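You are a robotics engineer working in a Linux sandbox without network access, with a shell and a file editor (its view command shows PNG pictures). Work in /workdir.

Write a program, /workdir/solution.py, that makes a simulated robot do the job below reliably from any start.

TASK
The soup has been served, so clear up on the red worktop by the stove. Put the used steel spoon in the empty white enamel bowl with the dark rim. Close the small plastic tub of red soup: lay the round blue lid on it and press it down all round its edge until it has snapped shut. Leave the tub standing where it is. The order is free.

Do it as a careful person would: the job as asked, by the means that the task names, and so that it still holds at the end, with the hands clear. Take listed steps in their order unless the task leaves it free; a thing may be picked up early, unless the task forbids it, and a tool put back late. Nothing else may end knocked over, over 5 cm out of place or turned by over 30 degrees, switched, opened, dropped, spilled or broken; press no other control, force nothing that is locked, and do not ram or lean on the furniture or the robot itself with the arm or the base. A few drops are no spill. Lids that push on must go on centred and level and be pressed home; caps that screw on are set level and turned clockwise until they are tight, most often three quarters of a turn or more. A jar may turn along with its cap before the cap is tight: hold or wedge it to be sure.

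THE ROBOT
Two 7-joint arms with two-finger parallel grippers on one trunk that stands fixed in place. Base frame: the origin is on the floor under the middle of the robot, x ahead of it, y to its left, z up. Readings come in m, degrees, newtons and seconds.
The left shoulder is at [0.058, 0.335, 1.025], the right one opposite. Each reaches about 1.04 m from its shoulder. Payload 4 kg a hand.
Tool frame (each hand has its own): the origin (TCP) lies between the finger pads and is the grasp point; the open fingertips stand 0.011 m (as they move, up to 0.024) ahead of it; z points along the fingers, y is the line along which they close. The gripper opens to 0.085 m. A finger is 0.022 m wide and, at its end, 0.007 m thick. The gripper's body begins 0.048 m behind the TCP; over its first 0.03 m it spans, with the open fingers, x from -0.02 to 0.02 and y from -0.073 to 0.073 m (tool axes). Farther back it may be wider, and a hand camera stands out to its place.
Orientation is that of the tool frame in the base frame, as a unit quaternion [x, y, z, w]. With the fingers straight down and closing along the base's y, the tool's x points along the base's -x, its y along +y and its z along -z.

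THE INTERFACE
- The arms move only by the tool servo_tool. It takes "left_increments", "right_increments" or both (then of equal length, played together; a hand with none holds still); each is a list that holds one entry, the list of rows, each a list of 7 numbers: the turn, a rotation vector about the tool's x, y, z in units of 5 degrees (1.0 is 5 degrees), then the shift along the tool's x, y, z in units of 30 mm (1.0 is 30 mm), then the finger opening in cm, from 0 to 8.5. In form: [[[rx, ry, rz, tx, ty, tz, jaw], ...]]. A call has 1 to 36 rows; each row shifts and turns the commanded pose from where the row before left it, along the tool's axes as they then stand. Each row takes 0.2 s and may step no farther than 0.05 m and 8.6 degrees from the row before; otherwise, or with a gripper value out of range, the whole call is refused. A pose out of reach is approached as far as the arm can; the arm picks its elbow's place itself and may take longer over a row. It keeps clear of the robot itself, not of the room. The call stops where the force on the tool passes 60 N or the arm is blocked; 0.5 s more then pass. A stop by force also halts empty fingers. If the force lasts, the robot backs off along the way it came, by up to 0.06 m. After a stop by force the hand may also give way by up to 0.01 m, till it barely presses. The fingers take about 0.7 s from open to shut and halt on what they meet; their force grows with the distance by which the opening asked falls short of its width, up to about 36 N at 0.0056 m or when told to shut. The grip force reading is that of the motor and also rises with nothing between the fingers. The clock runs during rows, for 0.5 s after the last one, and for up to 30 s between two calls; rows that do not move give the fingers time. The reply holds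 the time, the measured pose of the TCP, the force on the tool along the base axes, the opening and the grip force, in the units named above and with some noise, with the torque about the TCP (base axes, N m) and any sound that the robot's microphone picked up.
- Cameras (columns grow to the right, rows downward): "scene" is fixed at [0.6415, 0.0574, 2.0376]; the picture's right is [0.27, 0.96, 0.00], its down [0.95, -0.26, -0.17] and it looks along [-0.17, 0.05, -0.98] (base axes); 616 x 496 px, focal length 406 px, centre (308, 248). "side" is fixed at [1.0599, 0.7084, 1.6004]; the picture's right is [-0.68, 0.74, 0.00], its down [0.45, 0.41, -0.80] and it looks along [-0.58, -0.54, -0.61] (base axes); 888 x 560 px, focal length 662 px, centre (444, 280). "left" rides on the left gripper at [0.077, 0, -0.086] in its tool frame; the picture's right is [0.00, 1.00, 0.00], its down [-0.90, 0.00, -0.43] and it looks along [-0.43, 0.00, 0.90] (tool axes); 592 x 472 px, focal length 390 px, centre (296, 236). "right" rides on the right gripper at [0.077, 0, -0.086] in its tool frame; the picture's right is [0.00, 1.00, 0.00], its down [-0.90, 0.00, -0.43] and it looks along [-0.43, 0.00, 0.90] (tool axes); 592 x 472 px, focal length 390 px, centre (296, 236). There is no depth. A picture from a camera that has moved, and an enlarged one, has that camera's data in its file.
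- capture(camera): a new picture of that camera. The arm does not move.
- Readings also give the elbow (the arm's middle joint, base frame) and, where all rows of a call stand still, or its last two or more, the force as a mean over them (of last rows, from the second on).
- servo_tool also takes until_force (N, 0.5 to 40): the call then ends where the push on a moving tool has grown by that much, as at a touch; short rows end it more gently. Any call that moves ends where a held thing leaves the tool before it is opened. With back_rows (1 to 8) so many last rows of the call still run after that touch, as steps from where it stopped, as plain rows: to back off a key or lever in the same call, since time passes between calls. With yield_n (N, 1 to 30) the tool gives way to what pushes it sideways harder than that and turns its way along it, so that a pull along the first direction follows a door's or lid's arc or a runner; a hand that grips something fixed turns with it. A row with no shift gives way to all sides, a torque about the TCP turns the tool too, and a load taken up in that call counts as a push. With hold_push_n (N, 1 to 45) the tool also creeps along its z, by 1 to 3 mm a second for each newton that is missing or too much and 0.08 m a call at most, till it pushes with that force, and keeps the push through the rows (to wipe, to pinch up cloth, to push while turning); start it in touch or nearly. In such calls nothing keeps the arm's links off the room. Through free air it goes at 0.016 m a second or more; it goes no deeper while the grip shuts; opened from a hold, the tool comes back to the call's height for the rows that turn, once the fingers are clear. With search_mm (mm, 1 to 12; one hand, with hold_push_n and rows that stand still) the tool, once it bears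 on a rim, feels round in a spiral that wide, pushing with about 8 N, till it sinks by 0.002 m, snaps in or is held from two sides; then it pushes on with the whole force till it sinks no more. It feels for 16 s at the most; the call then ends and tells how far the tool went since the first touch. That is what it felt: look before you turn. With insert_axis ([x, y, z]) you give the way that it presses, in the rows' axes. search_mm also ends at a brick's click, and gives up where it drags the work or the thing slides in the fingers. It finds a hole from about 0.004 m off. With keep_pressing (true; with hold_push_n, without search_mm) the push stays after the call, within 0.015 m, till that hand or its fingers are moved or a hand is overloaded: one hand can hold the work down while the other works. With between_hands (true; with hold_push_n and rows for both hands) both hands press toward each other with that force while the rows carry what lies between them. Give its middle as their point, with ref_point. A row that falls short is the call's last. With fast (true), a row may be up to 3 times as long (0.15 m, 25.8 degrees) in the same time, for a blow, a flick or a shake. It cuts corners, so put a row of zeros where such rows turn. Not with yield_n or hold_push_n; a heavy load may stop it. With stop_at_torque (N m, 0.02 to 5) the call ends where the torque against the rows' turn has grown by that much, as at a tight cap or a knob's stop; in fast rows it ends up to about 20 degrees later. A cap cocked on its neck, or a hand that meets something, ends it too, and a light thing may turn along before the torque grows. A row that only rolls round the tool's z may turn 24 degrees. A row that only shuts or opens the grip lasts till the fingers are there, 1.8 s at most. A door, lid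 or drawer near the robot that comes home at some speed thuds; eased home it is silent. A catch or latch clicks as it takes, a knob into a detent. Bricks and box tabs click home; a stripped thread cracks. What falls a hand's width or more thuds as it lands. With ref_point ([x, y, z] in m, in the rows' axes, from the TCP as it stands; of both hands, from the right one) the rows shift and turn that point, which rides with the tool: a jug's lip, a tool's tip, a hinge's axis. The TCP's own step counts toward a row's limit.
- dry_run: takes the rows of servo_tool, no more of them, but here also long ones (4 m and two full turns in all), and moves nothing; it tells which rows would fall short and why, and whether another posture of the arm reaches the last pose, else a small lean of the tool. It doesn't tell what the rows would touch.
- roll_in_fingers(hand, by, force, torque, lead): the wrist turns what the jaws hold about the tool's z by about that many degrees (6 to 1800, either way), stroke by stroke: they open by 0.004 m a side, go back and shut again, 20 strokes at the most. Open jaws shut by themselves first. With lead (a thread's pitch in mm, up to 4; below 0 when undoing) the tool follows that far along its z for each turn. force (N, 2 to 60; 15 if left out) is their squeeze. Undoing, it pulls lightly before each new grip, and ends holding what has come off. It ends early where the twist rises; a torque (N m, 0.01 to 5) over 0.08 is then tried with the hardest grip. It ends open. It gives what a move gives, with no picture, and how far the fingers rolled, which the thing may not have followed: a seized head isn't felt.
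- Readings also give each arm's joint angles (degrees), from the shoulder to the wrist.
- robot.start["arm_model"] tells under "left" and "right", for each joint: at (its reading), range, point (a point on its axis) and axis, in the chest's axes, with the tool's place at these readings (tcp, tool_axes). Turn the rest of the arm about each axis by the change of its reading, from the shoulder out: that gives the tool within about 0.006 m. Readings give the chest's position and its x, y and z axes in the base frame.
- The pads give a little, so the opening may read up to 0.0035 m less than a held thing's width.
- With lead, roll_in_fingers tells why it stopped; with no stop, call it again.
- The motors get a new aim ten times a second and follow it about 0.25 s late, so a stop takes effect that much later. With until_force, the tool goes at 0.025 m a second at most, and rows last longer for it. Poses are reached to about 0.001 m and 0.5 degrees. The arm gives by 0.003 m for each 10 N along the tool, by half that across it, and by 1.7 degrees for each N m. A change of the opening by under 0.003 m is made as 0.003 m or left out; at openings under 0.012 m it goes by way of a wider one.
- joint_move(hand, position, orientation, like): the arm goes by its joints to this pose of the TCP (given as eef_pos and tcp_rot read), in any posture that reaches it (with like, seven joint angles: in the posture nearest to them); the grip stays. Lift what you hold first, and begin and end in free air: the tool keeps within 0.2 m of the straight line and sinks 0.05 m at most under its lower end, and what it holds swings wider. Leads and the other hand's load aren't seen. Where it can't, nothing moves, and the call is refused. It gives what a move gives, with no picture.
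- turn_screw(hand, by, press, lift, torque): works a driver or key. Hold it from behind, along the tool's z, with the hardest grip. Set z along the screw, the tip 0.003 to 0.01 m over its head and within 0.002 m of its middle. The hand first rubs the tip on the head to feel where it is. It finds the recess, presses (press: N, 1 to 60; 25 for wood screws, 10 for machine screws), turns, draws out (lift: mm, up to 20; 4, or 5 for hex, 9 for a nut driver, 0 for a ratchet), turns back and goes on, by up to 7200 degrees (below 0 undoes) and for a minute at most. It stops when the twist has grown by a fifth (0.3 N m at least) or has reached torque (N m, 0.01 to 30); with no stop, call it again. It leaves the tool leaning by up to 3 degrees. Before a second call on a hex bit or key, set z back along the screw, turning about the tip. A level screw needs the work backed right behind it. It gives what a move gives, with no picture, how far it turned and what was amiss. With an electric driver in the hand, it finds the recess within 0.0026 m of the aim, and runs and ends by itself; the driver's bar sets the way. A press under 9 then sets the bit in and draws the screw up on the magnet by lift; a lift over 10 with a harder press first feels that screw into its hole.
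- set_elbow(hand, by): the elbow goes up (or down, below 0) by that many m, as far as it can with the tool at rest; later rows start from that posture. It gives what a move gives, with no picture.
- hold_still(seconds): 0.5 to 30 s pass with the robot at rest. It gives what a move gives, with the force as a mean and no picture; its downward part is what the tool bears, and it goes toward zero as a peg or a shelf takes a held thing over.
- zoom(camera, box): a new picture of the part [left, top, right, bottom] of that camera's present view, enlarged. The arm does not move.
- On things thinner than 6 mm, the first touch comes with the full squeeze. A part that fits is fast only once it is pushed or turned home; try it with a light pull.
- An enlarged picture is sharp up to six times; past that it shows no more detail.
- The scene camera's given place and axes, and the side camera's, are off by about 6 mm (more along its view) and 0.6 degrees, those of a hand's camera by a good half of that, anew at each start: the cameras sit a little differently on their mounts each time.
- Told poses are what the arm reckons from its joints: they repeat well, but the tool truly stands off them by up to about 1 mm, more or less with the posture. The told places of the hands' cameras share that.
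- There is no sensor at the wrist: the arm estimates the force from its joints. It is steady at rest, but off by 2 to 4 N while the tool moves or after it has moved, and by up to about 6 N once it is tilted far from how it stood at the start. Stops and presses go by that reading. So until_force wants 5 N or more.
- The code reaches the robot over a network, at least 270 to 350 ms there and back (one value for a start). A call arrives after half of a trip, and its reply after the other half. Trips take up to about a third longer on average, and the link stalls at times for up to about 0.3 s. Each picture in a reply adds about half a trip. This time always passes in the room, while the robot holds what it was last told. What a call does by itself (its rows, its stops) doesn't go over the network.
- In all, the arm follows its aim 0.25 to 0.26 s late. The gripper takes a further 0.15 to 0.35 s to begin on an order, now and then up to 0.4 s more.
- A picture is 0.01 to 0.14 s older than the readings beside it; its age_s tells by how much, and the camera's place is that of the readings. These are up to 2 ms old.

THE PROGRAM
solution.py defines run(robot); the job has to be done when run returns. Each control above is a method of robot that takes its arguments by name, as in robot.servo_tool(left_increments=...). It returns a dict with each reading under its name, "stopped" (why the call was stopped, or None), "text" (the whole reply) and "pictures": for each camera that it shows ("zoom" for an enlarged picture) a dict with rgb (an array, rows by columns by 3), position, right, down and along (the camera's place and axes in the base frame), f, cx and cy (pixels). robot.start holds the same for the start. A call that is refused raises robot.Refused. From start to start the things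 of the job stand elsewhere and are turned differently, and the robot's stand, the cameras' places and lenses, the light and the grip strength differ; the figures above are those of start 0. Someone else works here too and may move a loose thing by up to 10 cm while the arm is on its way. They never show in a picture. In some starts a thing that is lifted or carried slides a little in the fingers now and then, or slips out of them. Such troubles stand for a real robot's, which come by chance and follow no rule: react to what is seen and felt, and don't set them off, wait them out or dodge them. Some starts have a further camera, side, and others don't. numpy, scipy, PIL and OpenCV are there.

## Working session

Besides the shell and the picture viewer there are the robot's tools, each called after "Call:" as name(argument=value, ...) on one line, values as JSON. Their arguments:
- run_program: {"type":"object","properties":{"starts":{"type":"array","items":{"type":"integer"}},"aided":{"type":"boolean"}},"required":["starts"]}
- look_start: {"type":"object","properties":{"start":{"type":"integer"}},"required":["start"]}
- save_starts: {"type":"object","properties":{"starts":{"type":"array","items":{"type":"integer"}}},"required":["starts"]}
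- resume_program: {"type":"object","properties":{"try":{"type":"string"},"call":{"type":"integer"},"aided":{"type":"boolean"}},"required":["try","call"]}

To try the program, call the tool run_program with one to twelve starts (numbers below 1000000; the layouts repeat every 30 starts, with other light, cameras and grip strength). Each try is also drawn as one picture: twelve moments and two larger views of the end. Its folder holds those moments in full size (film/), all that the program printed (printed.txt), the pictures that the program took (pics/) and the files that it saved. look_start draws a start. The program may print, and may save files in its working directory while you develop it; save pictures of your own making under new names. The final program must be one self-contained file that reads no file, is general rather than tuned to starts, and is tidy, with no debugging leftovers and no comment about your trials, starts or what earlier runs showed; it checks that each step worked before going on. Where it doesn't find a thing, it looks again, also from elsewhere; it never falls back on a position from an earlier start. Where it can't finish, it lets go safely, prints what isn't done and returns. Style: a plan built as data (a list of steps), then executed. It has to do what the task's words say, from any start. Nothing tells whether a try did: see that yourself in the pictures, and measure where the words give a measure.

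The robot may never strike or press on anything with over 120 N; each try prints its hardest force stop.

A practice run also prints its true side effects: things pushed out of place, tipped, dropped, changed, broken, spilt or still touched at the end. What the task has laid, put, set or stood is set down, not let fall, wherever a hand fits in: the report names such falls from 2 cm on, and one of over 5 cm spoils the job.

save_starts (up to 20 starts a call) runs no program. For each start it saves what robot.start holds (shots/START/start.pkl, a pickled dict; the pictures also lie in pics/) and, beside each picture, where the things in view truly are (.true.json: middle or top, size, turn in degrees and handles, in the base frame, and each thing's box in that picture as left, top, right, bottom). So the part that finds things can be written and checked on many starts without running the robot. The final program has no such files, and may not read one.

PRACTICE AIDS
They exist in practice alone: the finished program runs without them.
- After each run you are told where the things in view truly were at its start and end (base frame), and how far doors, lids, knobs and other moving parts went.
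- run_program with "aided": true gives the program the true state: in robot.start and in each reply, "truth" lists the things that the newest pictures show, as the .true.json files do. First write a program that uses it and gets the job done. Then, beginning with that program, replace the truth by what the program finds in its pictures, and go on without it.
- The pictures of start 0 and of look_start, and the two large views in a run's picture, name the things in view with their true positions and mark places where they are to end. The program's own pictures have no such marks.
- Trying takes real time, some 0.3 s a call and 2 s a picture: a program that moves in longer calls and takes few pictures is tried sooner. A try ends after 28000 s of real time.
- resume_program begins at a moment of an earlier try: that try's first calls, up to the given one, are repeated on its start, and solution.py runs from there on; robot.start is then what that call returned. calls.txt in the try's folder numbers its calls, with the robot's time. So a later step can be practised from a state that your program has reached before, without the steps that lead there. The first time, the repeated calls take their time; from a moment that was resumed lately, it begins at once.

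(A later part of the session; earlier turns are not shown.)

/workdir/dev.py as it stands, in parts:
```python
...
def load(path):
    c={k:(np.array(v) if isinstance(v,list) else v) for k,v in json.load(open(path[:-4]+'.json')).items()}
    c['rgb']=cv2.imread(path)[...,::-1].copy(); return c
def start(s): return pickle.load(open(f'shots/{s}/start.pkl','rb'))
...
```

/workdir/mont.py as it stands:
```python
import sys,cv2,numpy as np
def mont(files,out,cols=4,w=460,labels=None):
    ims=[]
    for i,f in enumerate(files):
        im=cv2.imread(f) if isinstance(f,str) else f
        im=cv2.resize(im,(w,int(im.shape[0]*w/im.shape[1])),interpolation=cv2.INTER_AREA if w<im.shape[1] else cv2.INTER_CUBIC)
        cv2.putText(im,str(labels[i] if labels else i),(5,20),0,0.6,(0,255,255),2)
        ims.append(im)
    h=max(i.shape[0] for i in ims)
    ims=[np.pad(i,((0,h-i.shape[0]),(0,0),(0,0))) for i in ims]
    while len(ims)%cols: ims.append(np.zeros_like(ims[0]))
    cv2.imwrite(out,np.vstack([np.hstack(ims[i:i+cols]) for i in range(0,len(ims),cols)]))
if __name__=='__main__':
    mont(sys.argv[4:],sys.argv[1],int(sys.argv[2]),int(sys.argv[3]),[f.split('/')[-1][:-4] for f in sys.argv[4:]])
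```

View /workdir/tmp/a.png

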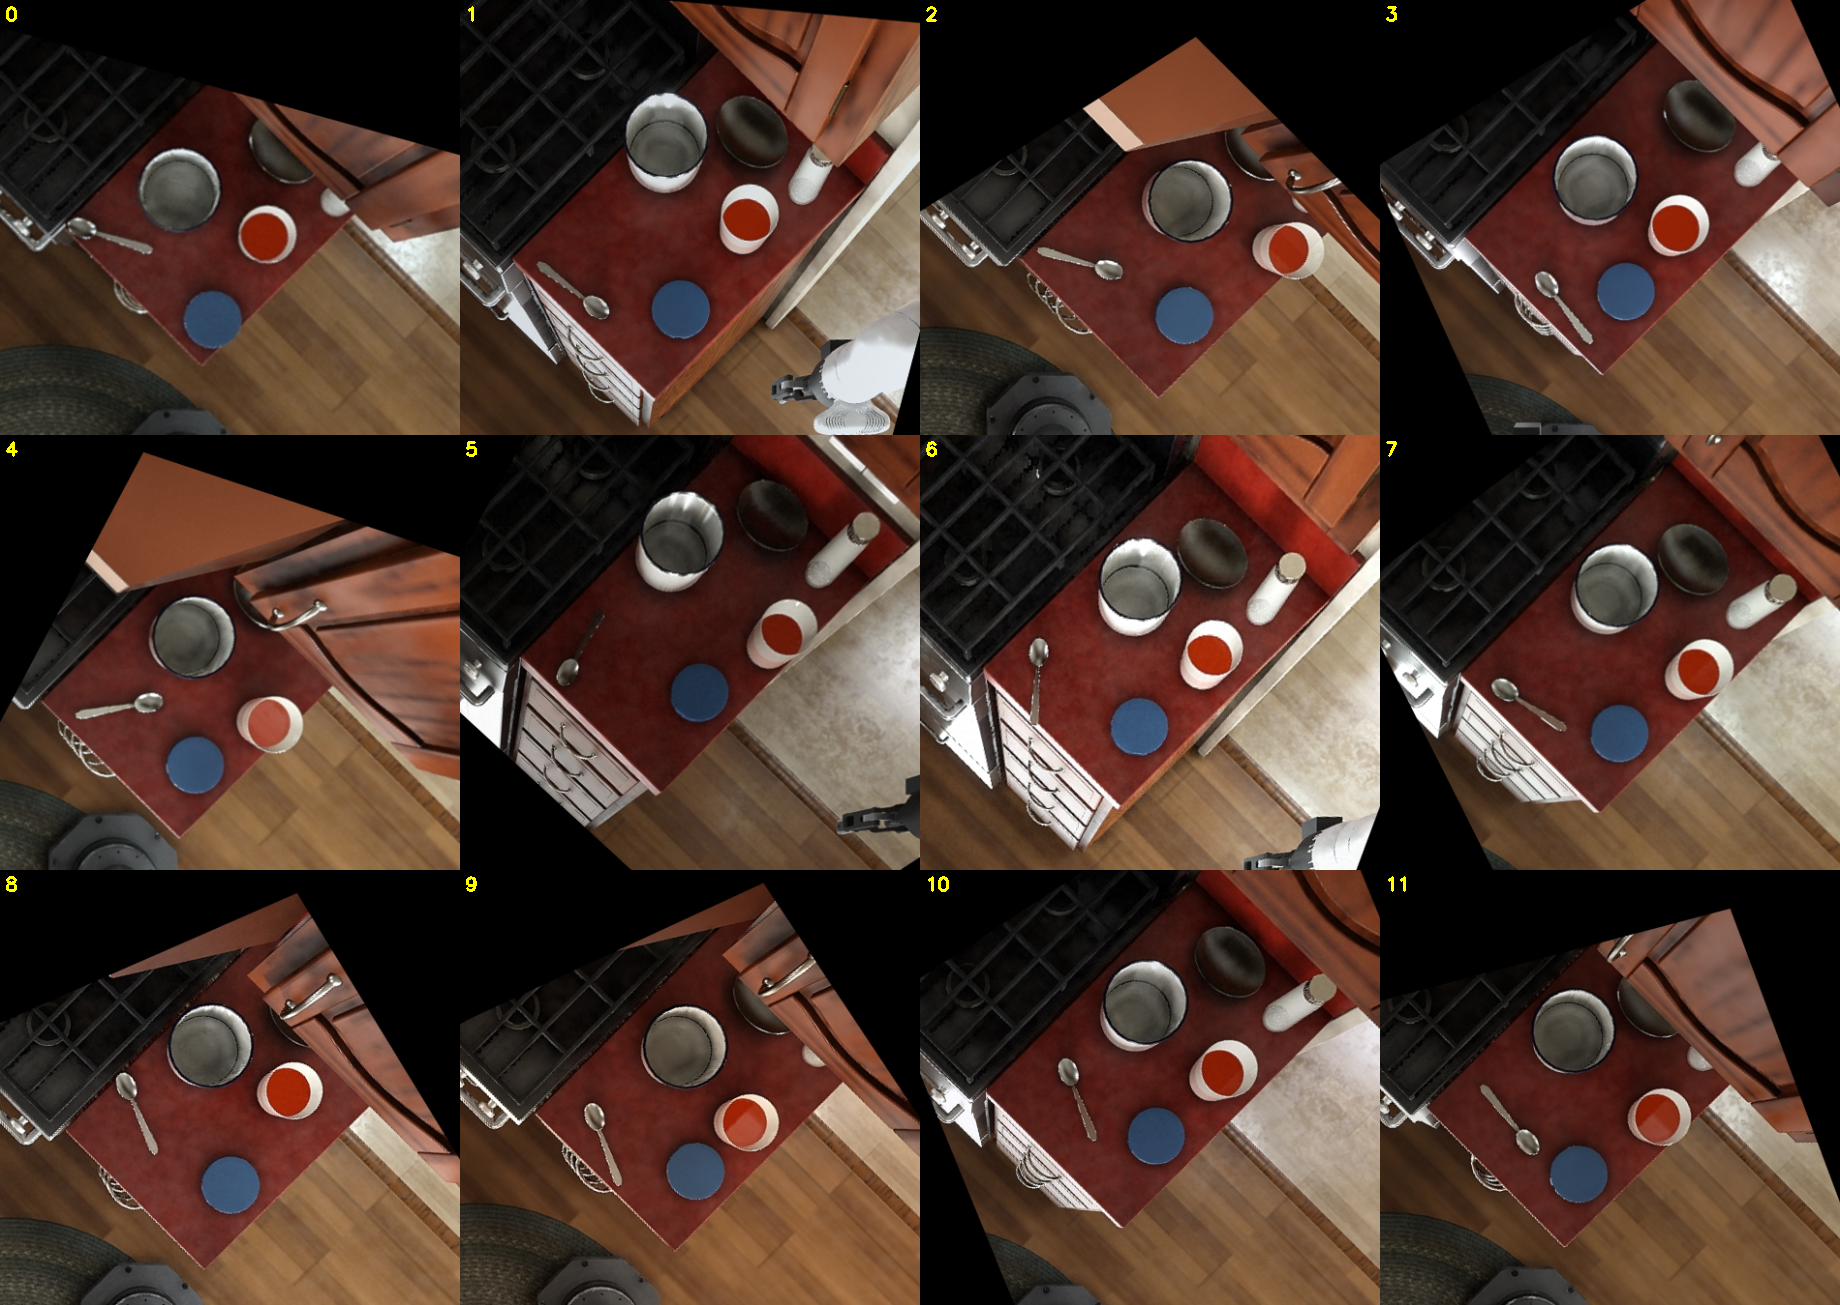

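```bash
cd /workdir; python3 - <<'E'
from dev import *
ims=[];lab=[]
for s in (0,1,2,3,12,17):
    c=load(f'shots/{s}/pics/000_right.png'); ims.append(c['rgb'][...,::-1].copy()); lab.append(s)
mont(ims,'tmp/a.png',3,600,lab)
for s in range(40):
    d=start(s); print(s,[(k,v['f'],v['rgb'].shape[:2],v['cx']) for k,v in d['pictures'].items()],d['left_finger_gap'],d['right_finger_gap'])
E
```

```text
0 [('scene', 406.0, (496, 616), 308.0), ('right', 389.6, (472, 592), 296.0), ('left', 389.6, (472, 592), 296.0), ('side', 661.7, (560, 888), 444.0)] 0.0853 0.0853
1 [('scene', 681.4, (496, 616), 308.0), ('right', 389.6, (472, 592), 296.0), ('left', 389.6, (472, 592), 296.0), ('side', 628.4, (560, 888), 444.0)] 0.0853 0.0853
2 [('scene', 526.0, (496, 616), 308.0), ('right', 389.6, (472, 592), 296.0), ('left', 389.6, (472, 592), 296.0), ('side', 769.3, (560, 888), 444.0)] 0.0851 0.0851
3 [('scene', 552.8, (496, 616), 308.0), ('right', 389.6, (472, 592), 296.0), ('left', 389.6, (472, 592), 296.0), ('side', 673.7, (560, 888), 444.0)] 0.0853 0.0853
4 [('scene', 681.4, (496, 616), 308.0), ('right', 389.6, (472, 592), 296.0), ('left', 389.6, (472, 592), 296.0), ('side', 638.9, (560, 888), 444.0)] 0.0853 0.0853
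5 [('scene', 681.4, (496, 616), 308.0), ('right', 389.6, (472, 592), 296.0), ('left', 389.6, (472, 592), 296.0), ('side', 740.8, (560, 888), 444.0)] 0.0851 0.0851
6 [('scene', 511.0, (496, 616), 308.0), ('right', 389.6, (472, 592), 296.0), ('left', 389.6, (472, 592), 296.0), ('side', 769.3, (560, 888), 444.0)] 0.0851 0.0851
7 [('scene', 681.4, (496, 616), 308.0), ('right', 389.6, (472, 592), 296.0), ('left', 389.6, (472, 592), 296.0), ('side', 674.7, (560, 888), 444.0)] 0.0852 0.0852
8 [('scene', 509.6, (496, 616), 308.0), ('right', 389.6, (472, 592), 296.0), ('left', 389.6, (472, 592), 296.0), ('side', 769.3, (560, 888), 444.0)] 0.0852 0.0852
9 [('scene', 497.6, (496, 616), 308.0), ('right', 389.6, (472, 592), 296.0), ('left', 389.6, (472, 592), 296.0), ('side', 692.7, (560, 888), 444.0)] 0.0853 0.0853
10 [('scene', 566.3, (496, 616), 308.0), ('right', 389.6, (472, 592), 296.0), ('left', 389.6, (472, 592), 296.0), ('side', 769.3, (560, 888), 444.0)] 0.085 0.085
11 [('scene', 502.5, (496, 616), 308.0), ('right', 389.6, (472, 592), 296.0), ('left', 389.6, (472, 592), 296.0), ('side', 730.6, (560, 888), 444.0)] 0.0853 0.0853
12 [('scene', 653.5, (496, 616), 308.0), ('right', 389.6, (472, 592), 296.0), ('left', 389.6, (472, 592), 296.0), ('side', 769.3, (560, 888), 444.0)] 0.0851 0.0851
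13 [('scene', 480.3, (496, 616), 308.0), ('right', 389.6, (472, 592), 296.0), ('left', 389.6, (472, 592), 296.0), ('side', 632.5, (560, 888), 444.0)] 0.0853 0.0853
14 [('scene', 587.1, (496, 616), 308.0), ('right', 389.6, (472, 592), 296.0), ('left', 389.6, (472, 592), 296.0), ('side', 647.0, (560, 888), 444.0)] 0.0853 0.0853
15 [('scene', 516.4, (496, 616), 308.0), ('right', 389.6, (472, 592), 296.0), ('left', 389.6, (472, 592), 296.0), ('side', 769.3, (560, 888), 444.0)] 0.0853 0.0853
16 [('scene', 676.1, (496, 616), 308.0), ('right', 389.6, (472, 592), 296.0), ('left', 389.6, (472, 592), 296.0), ('side', 769.3, (560, 888), 444.0)] 0.0852 0.0852
17 [('scene', 618.2, (496, 616), 308.0), ('right', 389.6, (472, 592), 296.0), ('left', 389.6, (472, 592), 296.0), ('side', 632.4, (560, 888), 444.0)] 0.0851 0.0851
18 [('scene', 681.4, (496, 616), 308.0), ('right', 389.6, (472, 592), 296.0), ('left', 389.6, (472, 592), 296.0), ('side', 677.4, (560, 888), 444.0)] 0.0851 0.0851
19 [('scene', 490.6, (496, 616), 308.0), ('right', 389.6, (472, 592), 296.0), ('left', 389.6, (472, 592), 296.0), ('side', 769.3, (560, 888), 444.0)] 0.0851 0.0851
20 [('scene', 573.9, (496, 616), 308.0), ('right', 389.6, (472, 592), 296.0), ('left', 389.6, (472, 592), 296.0), ('side', 700.6, (560, 888), 444.0)] 0.0852 0.0852
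21 [('scene', 584.8, (496, 616), 308.0), ('right', 389.6, (472, 592), 296.0), ('left', 389.6, (472, 592), 296.0), ('side', 769.3, (560, 888), 444.0)] 0.0853 0.0853
22 [('scene', 499.8, (496, 616), 308.0), ('right', 389.6, (472, 592), 296.0), ('left', 389.6, (472, 592), 296.0), ('side', 624.0, (560, 888), 444.0)] 0.0853 0.0853
23 [('scene', 519.7, (496, 616), 308.0), ('right', 389.6, (472, 592), 296.0), ('left', 389.6, (472, 592), 296.0), ('side', 605.4, (560, 888), 444.0)] 0.0851 0.0851
24 [('scene', 473.3, (496, 616), 308.0), ('right', 389.6, (472, 592), 296.0), ('left', 389.6, (472, 592), 296.0), ('side', 769.3, (560, 888), 444.0)] 0.0851 0.0851
25 [('scene', 498.0, (496, 616), 308.0), ('right', 389.6, (472, 592), 296.0), ('left', 389.6, (472, 592), 296.0), ('side', 684.9, (560, 888), 444.0)] 0.0853 0.0853
26 [('scene', 569.8, (496, 616), 308.0), ('right', 389.6, (472, 592), 296.0), ('left', 389.6, (472, 592), 296.0), ('side', 668.2, (560, 888), 444.0)] 0.0851 0.0851
27 [('scene', 566.9, (496, 616), 308.0), ('right', 389.6, (472, 592), 296.0), ('left', 389.6, (472, 592), 296.0), ('side', 769.3, (560, 888), 444.0)] 0.0852 0.0852
28 [('scene', 500.6, (496, 616), 308.0), ('right', 389.6, (472, 592), 296.0), ('left', 389.6, (472, 592), 296.0), ('side', 769.3, (560, 888), 444.0)] 0.0851 0.0851
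29 [('scene', 681.4, (496, 616), 308.0), ('right', 389.6, (472, 592), 296.0), ('left', 389.6, (472, 592), 296.0), ('side', 769.3, (560, 888), 444.0)] 0.0853 0.0853
30 [('scene', 461.2, (496, 616), 308.0), ('right', 389.6, (472, 592), 296.0), ('left', 389.6, (472, 592), 296.0), ('side', 659.4, (560, 888), 444.0)] 0.0851 0.0851
31 [('scene', 568.6, (496, 616), 308.0), ('right', 389.6, (472, 592), 296.0), ('left', 389.6, (472, 592), 296.0), ('side', 769.3, (560, 888), 444.0)] 0.0851 0.0851
32 [('scene', 681.4, (496, 616), 308.0), ('right', 389.6, (472, 592), 296.0), ('left', 389.6, (472, 592), 296.0), ('side', 769.3, (560, 888), 444.0)] 0.0852 0.0852
33 [('scene', 568.9, (496, 616), 308.0), ('right', 389.6, (472, 592), 296.0), ('left', 389.6, (472, 592), 296.0), ('side', 769.3, (560, 888), 444.0)] 0.0851 0.0851
34 [('scene', 681.4, (496, 616), 308.0), ('right', 389.6, (472, 592), 296.0), ('left', 389.6, (472, 592), 296.0), ('side', 668.8, (560, 888), 444.0)] 0.0853 0.0853
35 [('scene', 681.4, (496, 616), 308.0), ('right', 389.6, (472, 592), 296.0), ('left', 389.6, (472, 592), 296.0), ('side', 691.0, (560, 888), 444.0)] 0.0852 0.0852
36 [('scene', 681.4, (496, 616), 308.0), ('right', 389.6, (472, 592), 296.0), ('left', 389.6, (472, 592), 296.0), ('side', 674.0, (560, 888), 444.0)] 0.0852 0.0852
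37 [('scene', 678.3, (496, 616), 308.0), ('right', 389.6, (472, 592), 296.0), ('left', 389.6, (472, 592), 296.0), ('side', 633.0, (560, 888), 444.0)] 0.0851 0.0851
38 [('scene', 681.4, (496, 616), 308.0), ('right', 389.6, (472, 592), 296.0), ('left', 389.6, (472, 592), 296.0), ('side', 769.3, (560, 888), 444.0)] 0.0853 0.0853
39 [('scene', 681.4, (496, 616), 308.0), ('right', 389.6, (472, 592), 296.0), ('left', 389.6, (472, 592), 296.0), ('side', 768.5, (560, 888), 444.0)] 0.0851 0.0851
```

View /workdir/tmp/a.png

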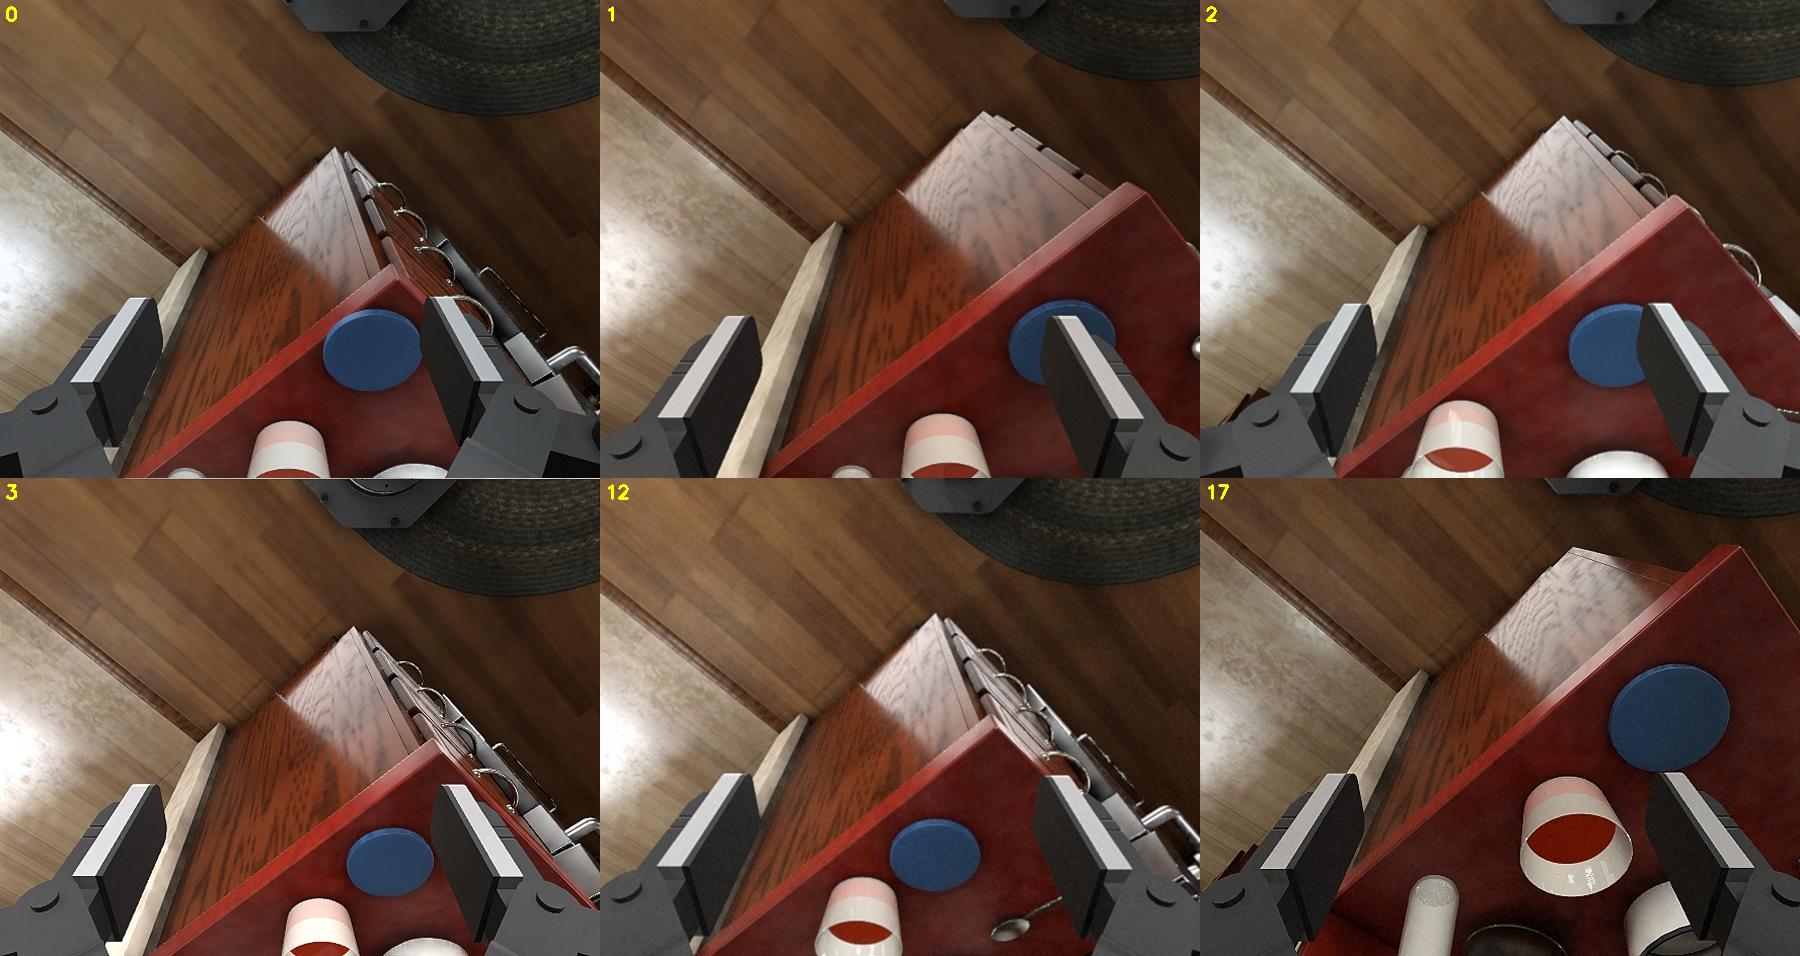

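```bash
mkdir -p /workdir/parts; cd /workdir; cat > parts/a_base.py <<'E'
"""Put the spoon in the enamel bowl and close the soup tub with its lid."""
from dataclasses import dataclass

import cv2
import numpy as np
from scipy.optimize import least_squares
from scipy.spatial.transform import Rotation

UP = np.array([0.0, 0.0, 1.0])

# Sizes of the things (m).
TOP_Z, TOP_THICK, TOP_WIDTH, TOP_DEPTH = 0.91, 0.04, 0.41, 0.66
LID_R, LID_H = 0.058, 0.010
TUB_R, TUB_FOOT_R, TUB_Z = 0.055, 0.046, TOP_Z + 0.070
BOWL_R, BOWL_Z, BOWL_FLOOR_Z = 0.078, TOP_Z + 0.085, TOP_Z + 0.007
SPOON_HALF = 0.09


class Trouble(Exception):
    """A step did not work; the executor decides whether to try again."""


# ---------------------------------------------------------------- geometry

def unit(v):
    v = np.asarray(v, float)
    return v / np.linalg.norm(v, axis=-1, keepdims=True)


def heading(degrees):
    a = np.radians(degrees)
    return np.stack([np.cos(a), np.sin(a), np.zeros_like(a)], -1)


def bearing(v):
    return np.degrees(np.arctan2(v[..., 1], v[..., 0]))


def wrap(degrees):
    return (degrees + 180) % 360 - 180


def at_height(point, z):
    return np.array([point[0], point[1], z])


def apart(a, b):
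    """Distance between two points seen from above."""
    return float(np.hypot(a[0] - b[0], a[1] - b[1]))


def turn(axis, degrees):
    return Rotation.from_euler(axis, degrees, degrees=True).as_matrix()


def tool_axes(azimuth, tilt, roll):
    """Fingers `tilt` degrees from straight down, toward `azimuth`; roll 180 puts the camera on top."""
    return turn('z', azimuth) @ turn('y', 180 - tilt) @ turn('z', roll)


def tip_reach(gap):
    """How far the fingertips stand ahead of the TCP at this opening."""
    return np.sqrt(0.0571 ** 2 - (gap / 2 - 0.005) ** 2) - 0.0328
E
cat > parts/b_view.py <<'E'


# ---------------------------------------------------------------- pictures

class View:
    """A picture with its camera. `mount` corrects the camera's place (m) and axes (rad), in its own axes."""

    def __init__(self, picture, mount=np.zeros(6)):
        self.picture = picture
        self.rgb = np.asarray(picture['rgb'], np.float32)
        told = Rotation.from_matrix(np.array([picture[k] for k in ('right', 'down', 'along')], float).T).as_matrix()
        self.place = np.array(picture['position'], float) + told @ mount[:3]
        self.axes = told @ Rotation.from_rotvec(mount[3:]).as_matrix()
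        self.f = picture['f']
        self.centre = np.array([picture['cx'], picture['cy']], float)
        self.size = np.array(self.rgb.shape[1::-1])

    def pixels(self, points):
        local = (points - self.place) @ self.axes
        return self.centre + self.f * local[..., :2] / np.maximum(local[..., 2:], 1e-3)

    def shows(self, pixels, border=2):
        return np.all((pixels > border) & (pixels < self.size - border), -1)

    def scale(self, point):
        """Pixels to the metre at this point."""
        return self.f / max((point - self.place) @ self.axes[:, 2], 0.02)


def sample(image, pixels):
    """The image at these pixels (rows by columns by 2); zero outside."""
    where = (pixels - 0.5).astype(np.float32)
    return cv2.remap(image, where[..., 0], where[..., 1], cv2.INTER_LINEAR)


def fit_edges(image, outline, guess, spread, reaches, least_step):
    """Fit a shape to the edges at which `image` falls from inside to outside.

    outline(values) gives the pixels of the shape's edge and their outward directions. `spread` is how far
    each value may be expected off the guess. Returns the values and the share of the outline borne out.
    """
    guess = np.asarray(guess, float)
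    values, size = guess.copy(), np.array(image.shape[1::-1])
    for reach in reaches:
        points, outward = outline(values)
        pace = max(0.5, reach / 16)
        offsets = np.arange(-reach - 2 * pace, reach + 2.5 * pace, pace)
        rays = points[:, None] + offsets[:, None] * outward[:, None]
        profile = sample(cv2.GaussianBlur(image, (0, 0), max(0.6, pace)), rays)
        fall = profile[:, :-4] - profile[:, 4:]
        peak = np.clip((fall * (1 - 0.5 * (offsets[2:-2] / reach) ** 2)).argmax(1), 1, fall.shape[1] - 2)
        before, top, after = (fall[np.arange(len(fall)), peak + k] for k in (-1, 0, 1))
        vertex = np.clip(0.5 * (before - after) / np.minimum(before - 2 * top + after, -1e-9), -1, 1)
        found = points + (offsets[peak + 2] + vertex * pace)[:, None] * outward
        good = (top > least_step) & np.all((rays[:, [0, -1]] > 1) & (rays[:, [0, -1]] < size - 1), (1, 2))
        if good.sum() < 8:
            return values, 0.0
        noise = max(0.4, reach / 6)

        def misses(v):
            return ((outline(v)[0] - found) * outward).sum(1)[good]

        def residuals(v):
            miss = misses(v) / noise
            return np.r_[np.sign(miss) * np.sqrt(np.log1p(miss ** 2)), (v - guess) / spread]

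        values = least_squares(residuals, values, x_scale=spread, max_nfev=12).x
    return values, float((np.abs(misses(values)) < max(1.0, 0.4 * reach)).sum() / len(good))


def in_picture(view, points, outward):
    """Edge points with outward directions in space, as pixels with outward directions in the picture."""
    pixels = view.pixels(points)
    return pixels, unit(view.pixels(points + 1e-3 * outward) - pixels + 1e-12)


STRIP = [0.011, 0.0015, 0.0067, -0.0225, 0.007]


def calibrate(picture, position, axes, gap):
    """The mounting error of a hand camera, from the two light strips on the sides of its open finger pads."""
    x, inner, outer, near, far = STRIP
    inner, outer = gap / 2 + inner, gap / 2 + outer
    long, short = np.linspace(near + 0.002, far - 0.002, 12), np.linspace(inner + 0.001, outer - 0.001, 6)
    edges = [([x, side * y, z], [0, side * out, 0]) for side in (-1, 1)
             for y, out in ((inner, -1), (outer, 1)) for z in long]
    edges += [([x, side * y, z], [0, 0, out]) for side in (-1, 1) for z, out in ((near, -1), (far, 1)) for y in short]
    points, outward = (np.array(part) @ axes.T for part in zip(*edges))
    points = points + position
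    view = View(picture)
    light = np.log(view.rgb.min(2) + 20)
    steps = np.arange(-0.014, 0.0141, 0.001)
    shifts = np.stack(np.meshgrid(steps, steps, steps), -1).reshape(-1, 1, 3)
    moved = points - shifts @ view.axes.T
    contrast = sample(light, view.pixels(moved - 0.001 * outward)) - sample(light, view.pixels(moved + 0.001 * outward))
    shift = shifts[np.minimum(contrast, 0.6).mean(1).argmax(), 0]

    def outline(mount):
        return in_picture(View({**picture, 'rgb': view.rgb}, mount), points, outward)

    mount, support = fit_edges(view.rgb.min(2), outline, np.r_[shift, 0, 0, 0], np.r_[[0.01] * 3, [0.003] * 3], (5, 3, 2), 10)
    return mount, support
E
cat > t_cal.py <<'E'
exec(open('parts/a_base.py').read()+open('parts/b_view.py').read())
import dev,time,pickle
from mont import mont
M={};ims=[]
for s in range(40):
    d=dev.start(s)
    for h in('left','right'):
        t=time.time()
        R=Rotation.from_quat(d[h+'_tcp_rot']).as_matrix(); p=np.array(d[h+'_eef_pos'])
        m,sup=calibrate(d['pictures'][h],p,R,d[h+'_finger_gap']); M[s,h]=m
        print(s,h,np.round(m[:3]*1000,1),np.round(np.degrees(m[3:]),2),round(sup,2),round(time.time()-t,2))
        if s<3:
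            v=View(d['pictures'][h],m); x,i,o,n,f=STRIP; g=d[h+'_finger_gap']/2
            im=cv2.resize(d['pictures'][h]['rgb'][...,::-1],None,fx=4,fy=4,interpolation=cv2.INTER_CUBIC)
            for sd in(-1,1):
                q=v.pixels(np.array([[x,sd*(g+i),n],[x,sd*(g+o),n],[x,sd*(g+o),f],[x,sd*(g+i),f]])@R.T+p)*4
                cv2.polylines(im,[np.round(q).astype(np.int32)],True,(0,0,255),1)
            ims.append(np.hstack([im[1050:1750,150:750],im[1050:1750,1600:2200]]))
A=np.array(list(M.values())); print(np.round(A.mean(0)*1000,2),np.round(A.std(0)*1000,2))
pickle.dump(M,open('tmp/mounts.pkl','wb'))
mont(ims,'tmp/a.png',2,900)
E
python3 t_cal.py
```

```text
0 left [ 2.6 -0.2 -1.6] [-0.13 -0.05 -0.1 ] 0.83 2.65
0 right [ 2.4 -0.8 -4.1] [0.12 0.02 0.17] 0.83 1.08
1 left [ 1.1  0.4 -1.8] [-0.08 -0.04  0.02] 0.83 0.97
1 right [-0.6 -4.8  6.6] [ 0.03 -0.23 -0.06] 0.83 0.85
2 left [ 0.9 -1.3  6.5] [-0.13  0.    0.01] 0.81 0.81
2 right [-2.5 -3.3 -2. ] [-0.12  0.05  0.04] 0.83 1.83
3 left [1.5 4.4 1.4] [ 0.11  0.01 -0.03] 0.82 1.53
3 right [ 0.3 -1.7 -5. ] [ 0.05 -0.02 -0.13] 0.83 0.86
4 left [1.9 3.2 2.3] [-0.09  0.12  0.07] 0.83 0.85
4 right [ 0.9 -0.2 -3.4] [0.02 0.11 0.1 ] 0.83 0.79
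5 left [-0.  -1.4  4.3] [-0.15  0.05  0.17] 0.82 0.64
5 right [-6.3 -3.2  6.2] [ 0.1  -0.12 -0.46] 0.83 0.56
6 left [ 0.1 -2.   4.5] [ 0.02 -0.03 -0.35] 0.83 0.72
6 right [-2.2 -3.7 10.7] [-0.12  0.08  0.02] 0.83 0.7
7 left [-2.  -1.1 -4.2] [-0.02 -0.09  0.16] 0.83 1.13
7 right [-0.   2.2  2.7] [-0.1   0.02  0.15] 0.83 0.53
8 left [-3.1 -6.9  5.2] [0.12 0.07 0.11] 0.78 0.55
8 right [-1.3  1.4  1.4] [-0.05  0.17  0.11] 0.83 0.54
9 left [-2.3  0.8 -6.5] [-0.   -0.07  0.37] 0.83 0.89
9 right [-0.4  0.2  2.9] [-0.12  0.15 -0.13] 0.83 0.58
10 left [-0.6 -2.9  2.5] [-0.02  0.03 -0.45] 0.83 0.79
10 right [ 1.6 -1.4  3.1] [ 0.06  0.1  -0.02] 0.81 0.79
11 left [ 3.8 -1.8  6.4] [ 0.07  0.01 -0.09] 0.51 0.78
11 right [-0.9 -6.6  3.2] [-0.01  0.    0.44] 0.83 0.67
12 left [-1.2 -0.4  4.9] [0.11 0.   0.38] 0.83 0.53
12 right [0.9 1.2 5.1] [-0.03 -0.03 -0.47] 0.83 0.65
13 left [-1.4  0.9 -9.1] [0.02 0.14 0.27] 0.83 0.6
13 right [-4.4 -0.7  0.3] [-0.05 -0.11  0.29] 0.71 0.67
14 left [ 2.4 -3.7  4. ] [ 0.09 -0.11 -0.48] 0.83 0.92
14 right [-2.2 -6.   6.6] [-0.08 -0.15 -0.06] 0.72 0.58
15 left [-4.3 -1.8 -2.1] [-0.01 -0.15  0.1 ] 0.83 0.6
15 right [-2.1  0.9 -4.5] [-0.04  0.03  0.26] 0.83 0.85
16 left [-0.3 -0.7 -2. ] [ 0.05 -0.15 -0.34] 0.83 0.56
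16 right [-1.2 -3.2  3.1] [-0.13 -0.14 -0.16] 0.83 0.52
17 left [0.1 0.2 6.3] [ 0.11 -0.1  -0.19] 0.78 1.34
17 right [-0.6  1.3  7.8] [-0.04 -0.03  0.1 ] 0.83 0.52
18 left [0.1 0.8 2.5] [-0.02 -0.1   0.41] 0.83 0.65
18 right [-1.3 -1.2  1.4] [-0.06 -0.11 -0.26] 0.71 0.58
19 left [-1.8 -4.5  1.4] [-0.08  0.1  -0.09] 0.83 0.65
19 right [-4.2 -3.8  0.7] [0.15 0.05 0.09] 0.83 0.68
20 left [3.  0.5 2.9] [-0.14  0.04 -0.1 ] 0.83 0.77
20 right [0.9 2.5 2.1] [-0.13 -0.03  0.11] 0.83 1.32
21 left [ 1.8  3.7 -3.4] [ 0.02 -0.25 -0.35] 0.83 0.78
21 right [-0.2  1.7  6.8] [-0.09  0.12 -0.38] 0.83 0.59
22 left [-2.6 -2.8 10.7] [-0.13 -0.06  0.5 ] 0.83 0.83
22 right [-2.6  0.5  0.5] [ 0.08  0.05 -0.01] 0.83 0.58
23 left [ 1.9 -2.1 -4.8] [-0.07 -0.09 -0.03] 0.83 0.64
23 right [ 0.2  0.8 -1. ] [0.01 0.06 0.15] 0.83 0.77
24 left [ 0.3 -1.2  2.2] [-0.11 -0.02  0.08] 0.69 0.66
24 right [-0.5 -6.6  5.8] [-0.05 -0.14  0.2 ] 0.76 0.6
25 left [-4.7  2.6 -4.8] [ 0.    0.02 -0.35] 0.83 0.63
25 right [-0.1 -5.3  4. ] [-0.09 -0.05  0.21] 0.79 1.78
26 left [-0.8 -4.8  8.2] [0.   0.01 0.07] 0.83 0.83
26 right [ 0.2 -0.3 -3.6] [-0.03  0.1   0.19] 0.83 0.8
27 left [  1.3  -1.6 -10. ] [-0.05  0.04  0.35] 0.83 1.67
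27 right [ 2.1 -1.3  4.1] [ 0.09 -0.02  0.02] 0.83 0.58
28 left [-0.1  2.9  6.6] [ 0.07 -0.14 -0.16] 0.71 0.58
28 right [ 0.7 -0.4  5.1] [-0.13  0.01  0.02] 0.83 0.57
29 left [ 7.7 -0.1 13.5] [ 0.    0.03 -0.06] 0.56 0.61
29 right [-2.   0.6  2.2] [-0.06 -0.03 -0.32] 0.83 1.02
30 left [-3.1 -1.7  0.1] [ 0.12  0.02 -0.21] 0.83 0.61
30 right [-0.4  0.   2.5] [0.02 0.1  0.33] 0.83 0.58
31 left [ 1.7 -0.2  3.3] [0.08 0.05 0.01] 0.58 0.63
31 right [ 0.2 -4.3  2.4] [-0.12  0.07  0.03] 0.83 0.72
32 left [-1.3 -2.3 10.2] [-0.14  0.04 -0.03] 0.71 0.75
32 right [-1.1 -1.8 -4.1] [0.13 0.07 0.04] 0.83 0.64
33 left [0.6 0.1 1.8] [ 0.07 -0.02 -0.19] 0.83 0.74
33 right [-0.8  0.9  0.8] [-0.05 -0.04  0.19] 0.83 0.72
34 left [ 0.4 -5.  -3.9] [0.06 0.22 0.37] 0.83 0.94
34 right [ 1.  -1.  -0.9] [ 0.03 -0.12 -0.05] 0.83 0.72
35 left [-0.6 -1.3  9. ] [ 0.09 -0.07  0.1 ] 0.81 0.81
35 right [ 3.3  0.5 -1.7] [ 0.05 -0.01  0.05] 0.83 0.76
36 left [-0.5  2.6 -0.5] [ 0.01 -0.    0.17] 0.83 0.81
36 right [-0.5  0.1 -2. ] [ 0.04 -0.11 -0.23] 0.81 0.8
37 left [ 1.9 -4.5  6.3] [-0.15 -0.1  -0.4 ] 0.83 1.99
37 right [ 4.5 -3.6  6.5] [-0.06 -0.03 -0.33] 0.83 1.48
38 left [-1.6  2.2  3. ] [-0.12 -0.07  0.31] 0.83 0.55
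38 right [-1.5 -4.1  1.7] [0.09 0.04 0.08] 0.83 0.52
39 left [ 1.4 -1.2 -2.3] [ 0.   -0.04 -0.26] 0.83 0.57
39 right [ 4.1  2.1 -3.5] [ 0.1  -0.09 -0.32] 0.83 1.32
[-0.15 -1.06  1.79 -0.22 -0.21 -0.06] [2.21 2.53 4.62 1.47 1.57 4.1 ]
```

View /workdir/tmp/a.png

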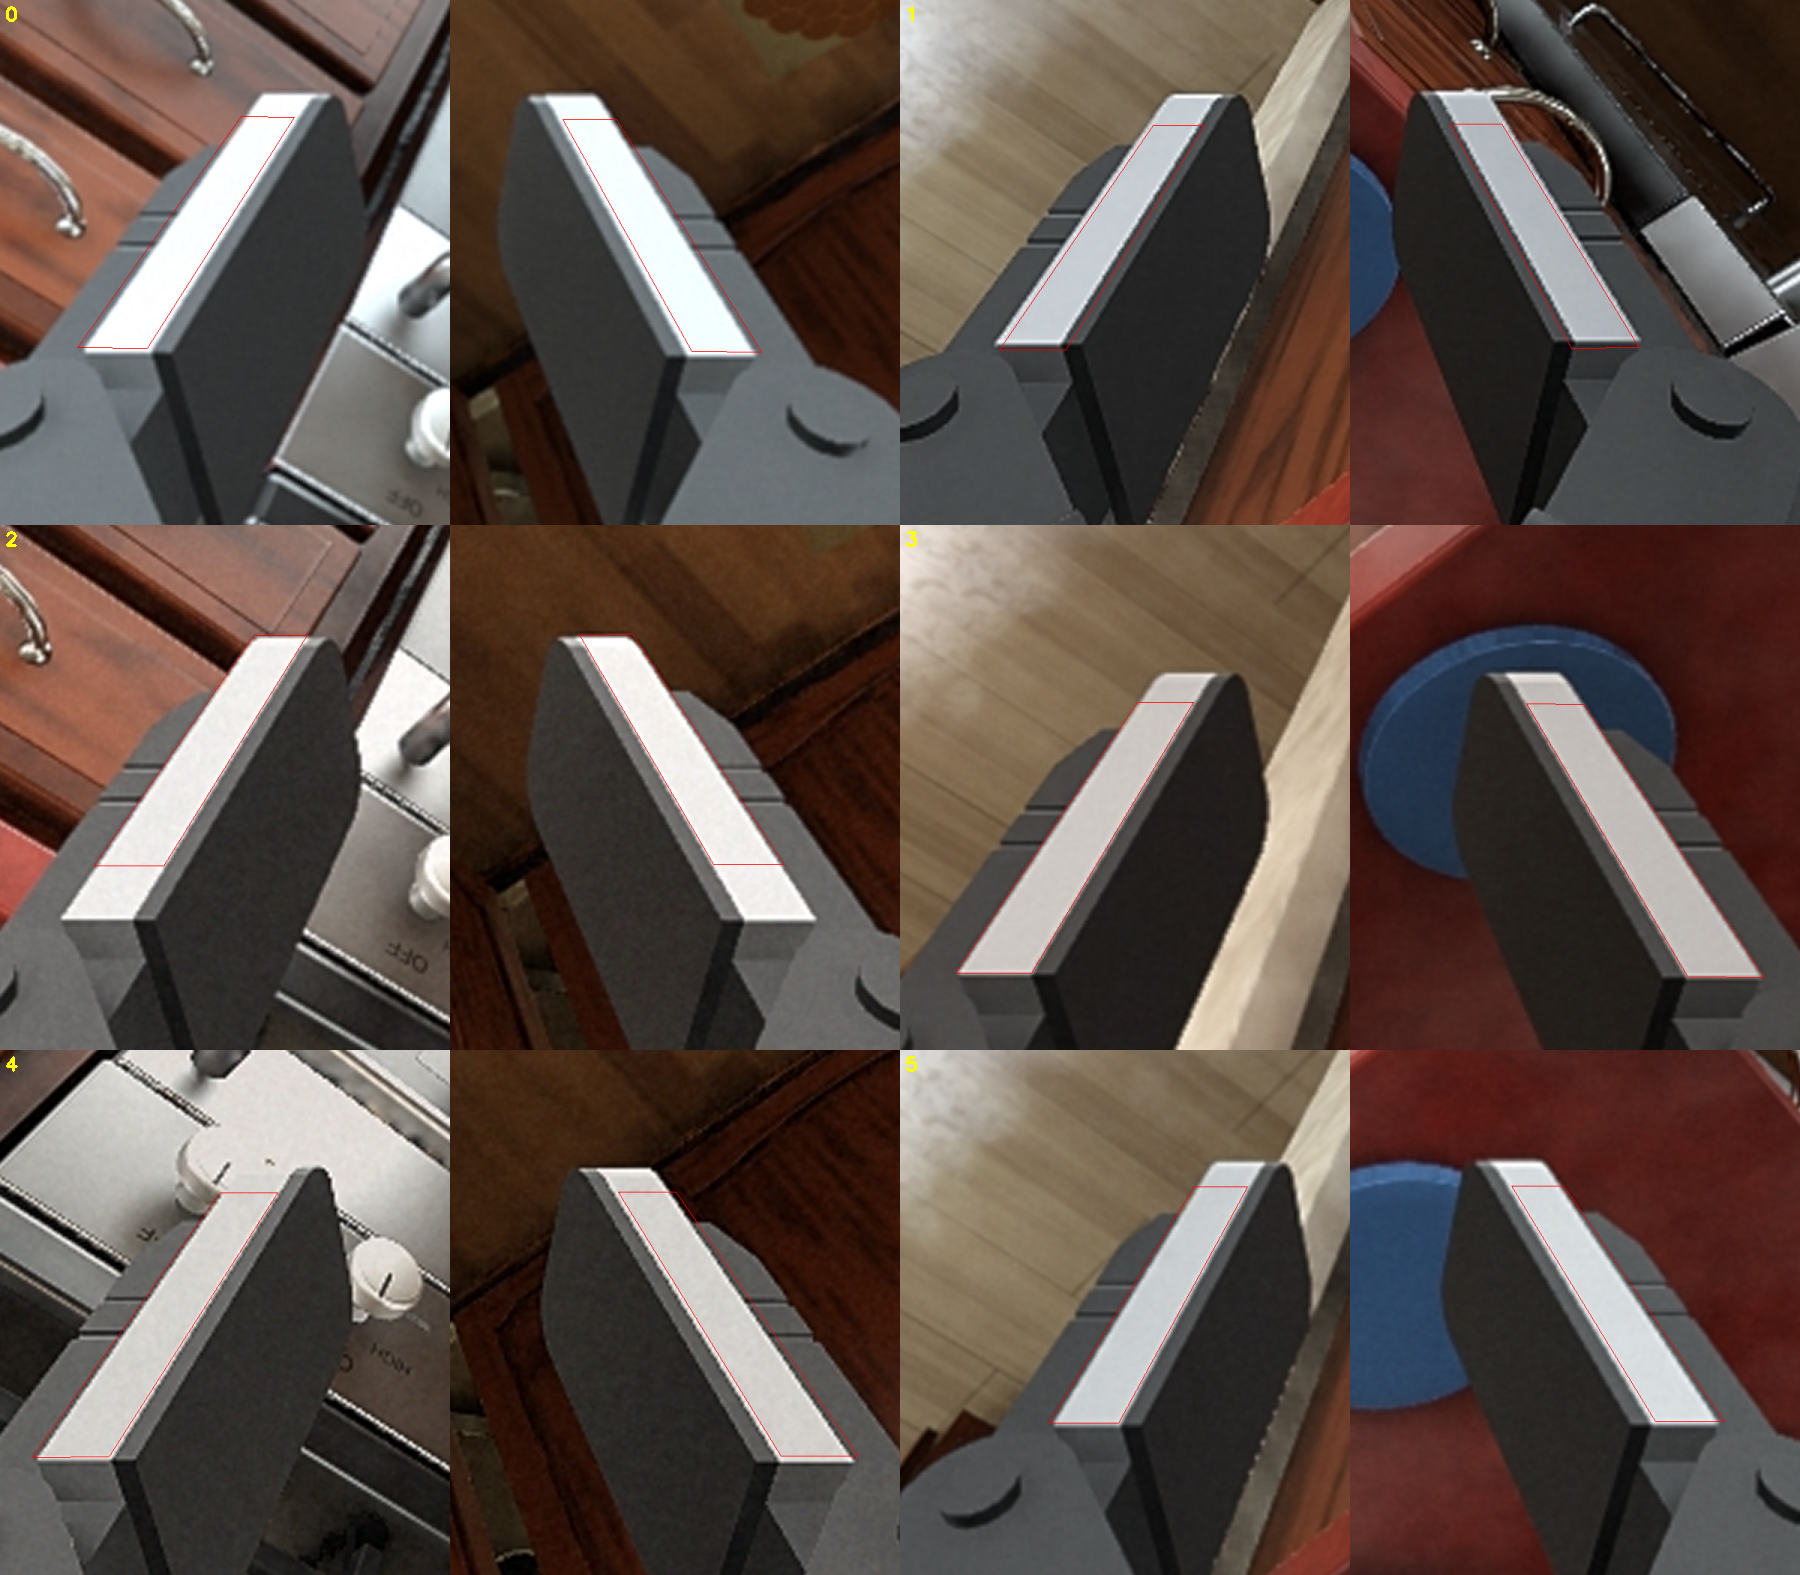

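```bash
cd /workdir; sed -i 's/STRIP = .*/STRIP = [0.011, 0.0015, 0.0067, -0.0265, 0.0078]/' parts/b_view.py; cat > t_cal2.py <<'E'
exec(open('parts/a_base.py').read()+open('parts/b_view.py').read())
import dev,time,pickle
out=[]
for s in range(40):
    d=dev.start(s)
    for h in('left','right'):
        R=Rotation.from_quat(d[h+'_tcp_rot']).as_matrix(); p=np.array(d[h+'_eef_pos']); g=d[h+'_finger_gap']
        pic=d['pictures'][h]
        m,sup=calibrate(pic,p,R,g)
        v=View(pic,m); x,i,o,n,f=STRIP; i+=g/2;o+=g/2
        res=[]
        for sd in(-1,1):
          for P,N in [([[x,sd*i,z] for z in np.linspace(n+.002,n+.01,5)],[0,-sd,0]),([[x,sd*i,z] for z in np.linspace(f-.012,f-.004,5)],[0,-sd,0]),([[x,sd*o,z] for z in np.linspace(n+.002,n+.01,5)],[0,sd,0]),([[x,sd*o,z] for z in np.linspace(f-.012,f-.004,5)],[0,sd,0]),([[x,sd*y,n] for y in np.linspace(i+.001,o-.001,5)],[0,0,-1]),([[x,sd*y,f] for y in np.linspace(i+.001,o-.001,5)],[0,0,1])]:
            px,nn=in_picture(v,np.array(P)@R.T+p,R@np.array(N,float))
            offs=np.arange(-4,4.01,.1); pr=sample(cv2.GaussianBlur(v.rgb.min(2),(0,0),.6),px[:,None]+offs[:,None]*nn[:,None]).mean(0)
            res.append(offs[5+np.argmax(pr[:-10]-pr[10:])])
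        out.append(np.r_[m[:3]*1000,np.degrees(m[3:]),sup,res])
        if sup<0.9: print(s,h,np.round(out[-1],1))
A=np.array(out); np.set_printoptions(suppress=True,linewidth=200); print(np.round(A.mean(0),2));print(np.round(np.median(A,0),2)); print(np.round(A.std(0),2))
E
python3 t_cal2.py
```

```text
5 left [-0.  -0.  -0.   0.   0.   0.   0.5  0.2 -0.4 -0.5  0.1  1.  -0.5 -1.5
 -0.9  1.2  1.1 -1.7  0.8]
10 right [ 2.  -0.2 -0.6 -0.2 -0.   0.2  0.9 -1.4 -1.2  1.2  1.  -1.6  1.5 -1.8
 -1.5  1.5  1.7 -1.9  1.9]
21 left [ 1.9  3.  -3.  -0.1 -0.3 -0.1  0.9 -2.3 -1.7  2.2  1.5 -2.   1.8 -1.7
 -1.5  1.2  1.6 -1.7  0.9]
27 right [ 2.2 -0.8  5.2  0.1 -0.1  0.1  0.8  1.3  1.4 -2.  -1.8  1.  -1.8  1.8
  1.4 -2.4 -2.2  2.1 -2.5]
32 left [-1.3 -0.3  6.5 -0.   0.  -0.   0.9  1.9  1.6 -2.8 -2.   2.6 -3.2  1.7
  1.8 -2.4 -2.3  1.8 -2.2]
[-0.24 -0.29 -0.47 -0.04 -0.   -0.03  0.98 -0.22 -0.11 -0.06 -0.02 -0.24 -0.1  -0.49 -0.29  0.23  0.27 -0.5   0.21]
[-0.18 -0.23 -0.62 -0.03  0.01 -0.02  1.   -0.3  -0.35 -0.1   0.15 -0.2   0.   -0.45 -0.25  0.45  0.3  -0.8   0.15]
[2.07 2.34 3.64 0.17 0.09 0.27 0.07 1.42 1.12 1.63 1.26 1.55 1.33 1.37 1.06 1.53 1.23 1.5  1.2 ]
```

```bash
cd /workdir; python3 - <<'E'
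s=open('parts/b_view.py').read()
a=s.index('def in_picture'); b=s.index('STRIP =')
s=s[:a]+'''def in_picture(view, points, outward, normal=UP):
    """Edge points of a flat shape and their outward directions, as pixels and directions in the picture."""
    pixels = view.pixels(points)
    along, out = (view.pixels(points + 1e-4 * way) - pixels for way in (np.cross(normal, outward), outward))
    across = unit(along[:, ::-1] * [1, -1] + 1e-15)
    return pixels, across * np.where((across * out).sum(1) < 0, -1, 1)[:, None]


'''+s[b:]
s=s.replace("mount), points, outward)","mount), points, outward, axes[:, 0])")
open('parts/b_view.py','w').write(s)
E
sed -i 's/R@np.array(N,float))/np.tile(R@np.array(N,float),(5,1)),R[:,0])/' t_cal2.py; python3 t_cal2.py
```

```text
5 left [-0.  -0.  -0.   0.   0.   0.   0.6  0.1 -0.3 -0.3  0.2  0.9 -0.4 -1.4
 -0.8  1.1  0.8 -1.4  0.7]
32 left [-1.4 -0.6  6.1  0.1  0.1 -0.   0.9 -0.2  0.  -0.1 -0.3  0.3  0.8 -0.5
  0.  -0.1 -0.2  0.2 -0.3]
[-0.16 -0.23 -0.43 -0.05 -0.04  0.01  0.99 -0.13 -0.04 -0.12 -0.07 -0.09 -0.12 -0.15 -0.01 -0.09  0.04 -0.12 -0.07]
[-0.11  0.1  -0.69 -0.03 -0.04  0.01  1.   -0.1   0.   -0.1  -0.1  -0.2  -0.2  -0.1   0.   -0.1   0.   -0.2  -0.1 ]
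[2.08 2.35 3.61 0.19 0.12 0.19 0.05 0.15 0.16 0.14 0.13 0.29 0.31 0.21 0.18 0.2  0.36 0.29 0.3 ]
```

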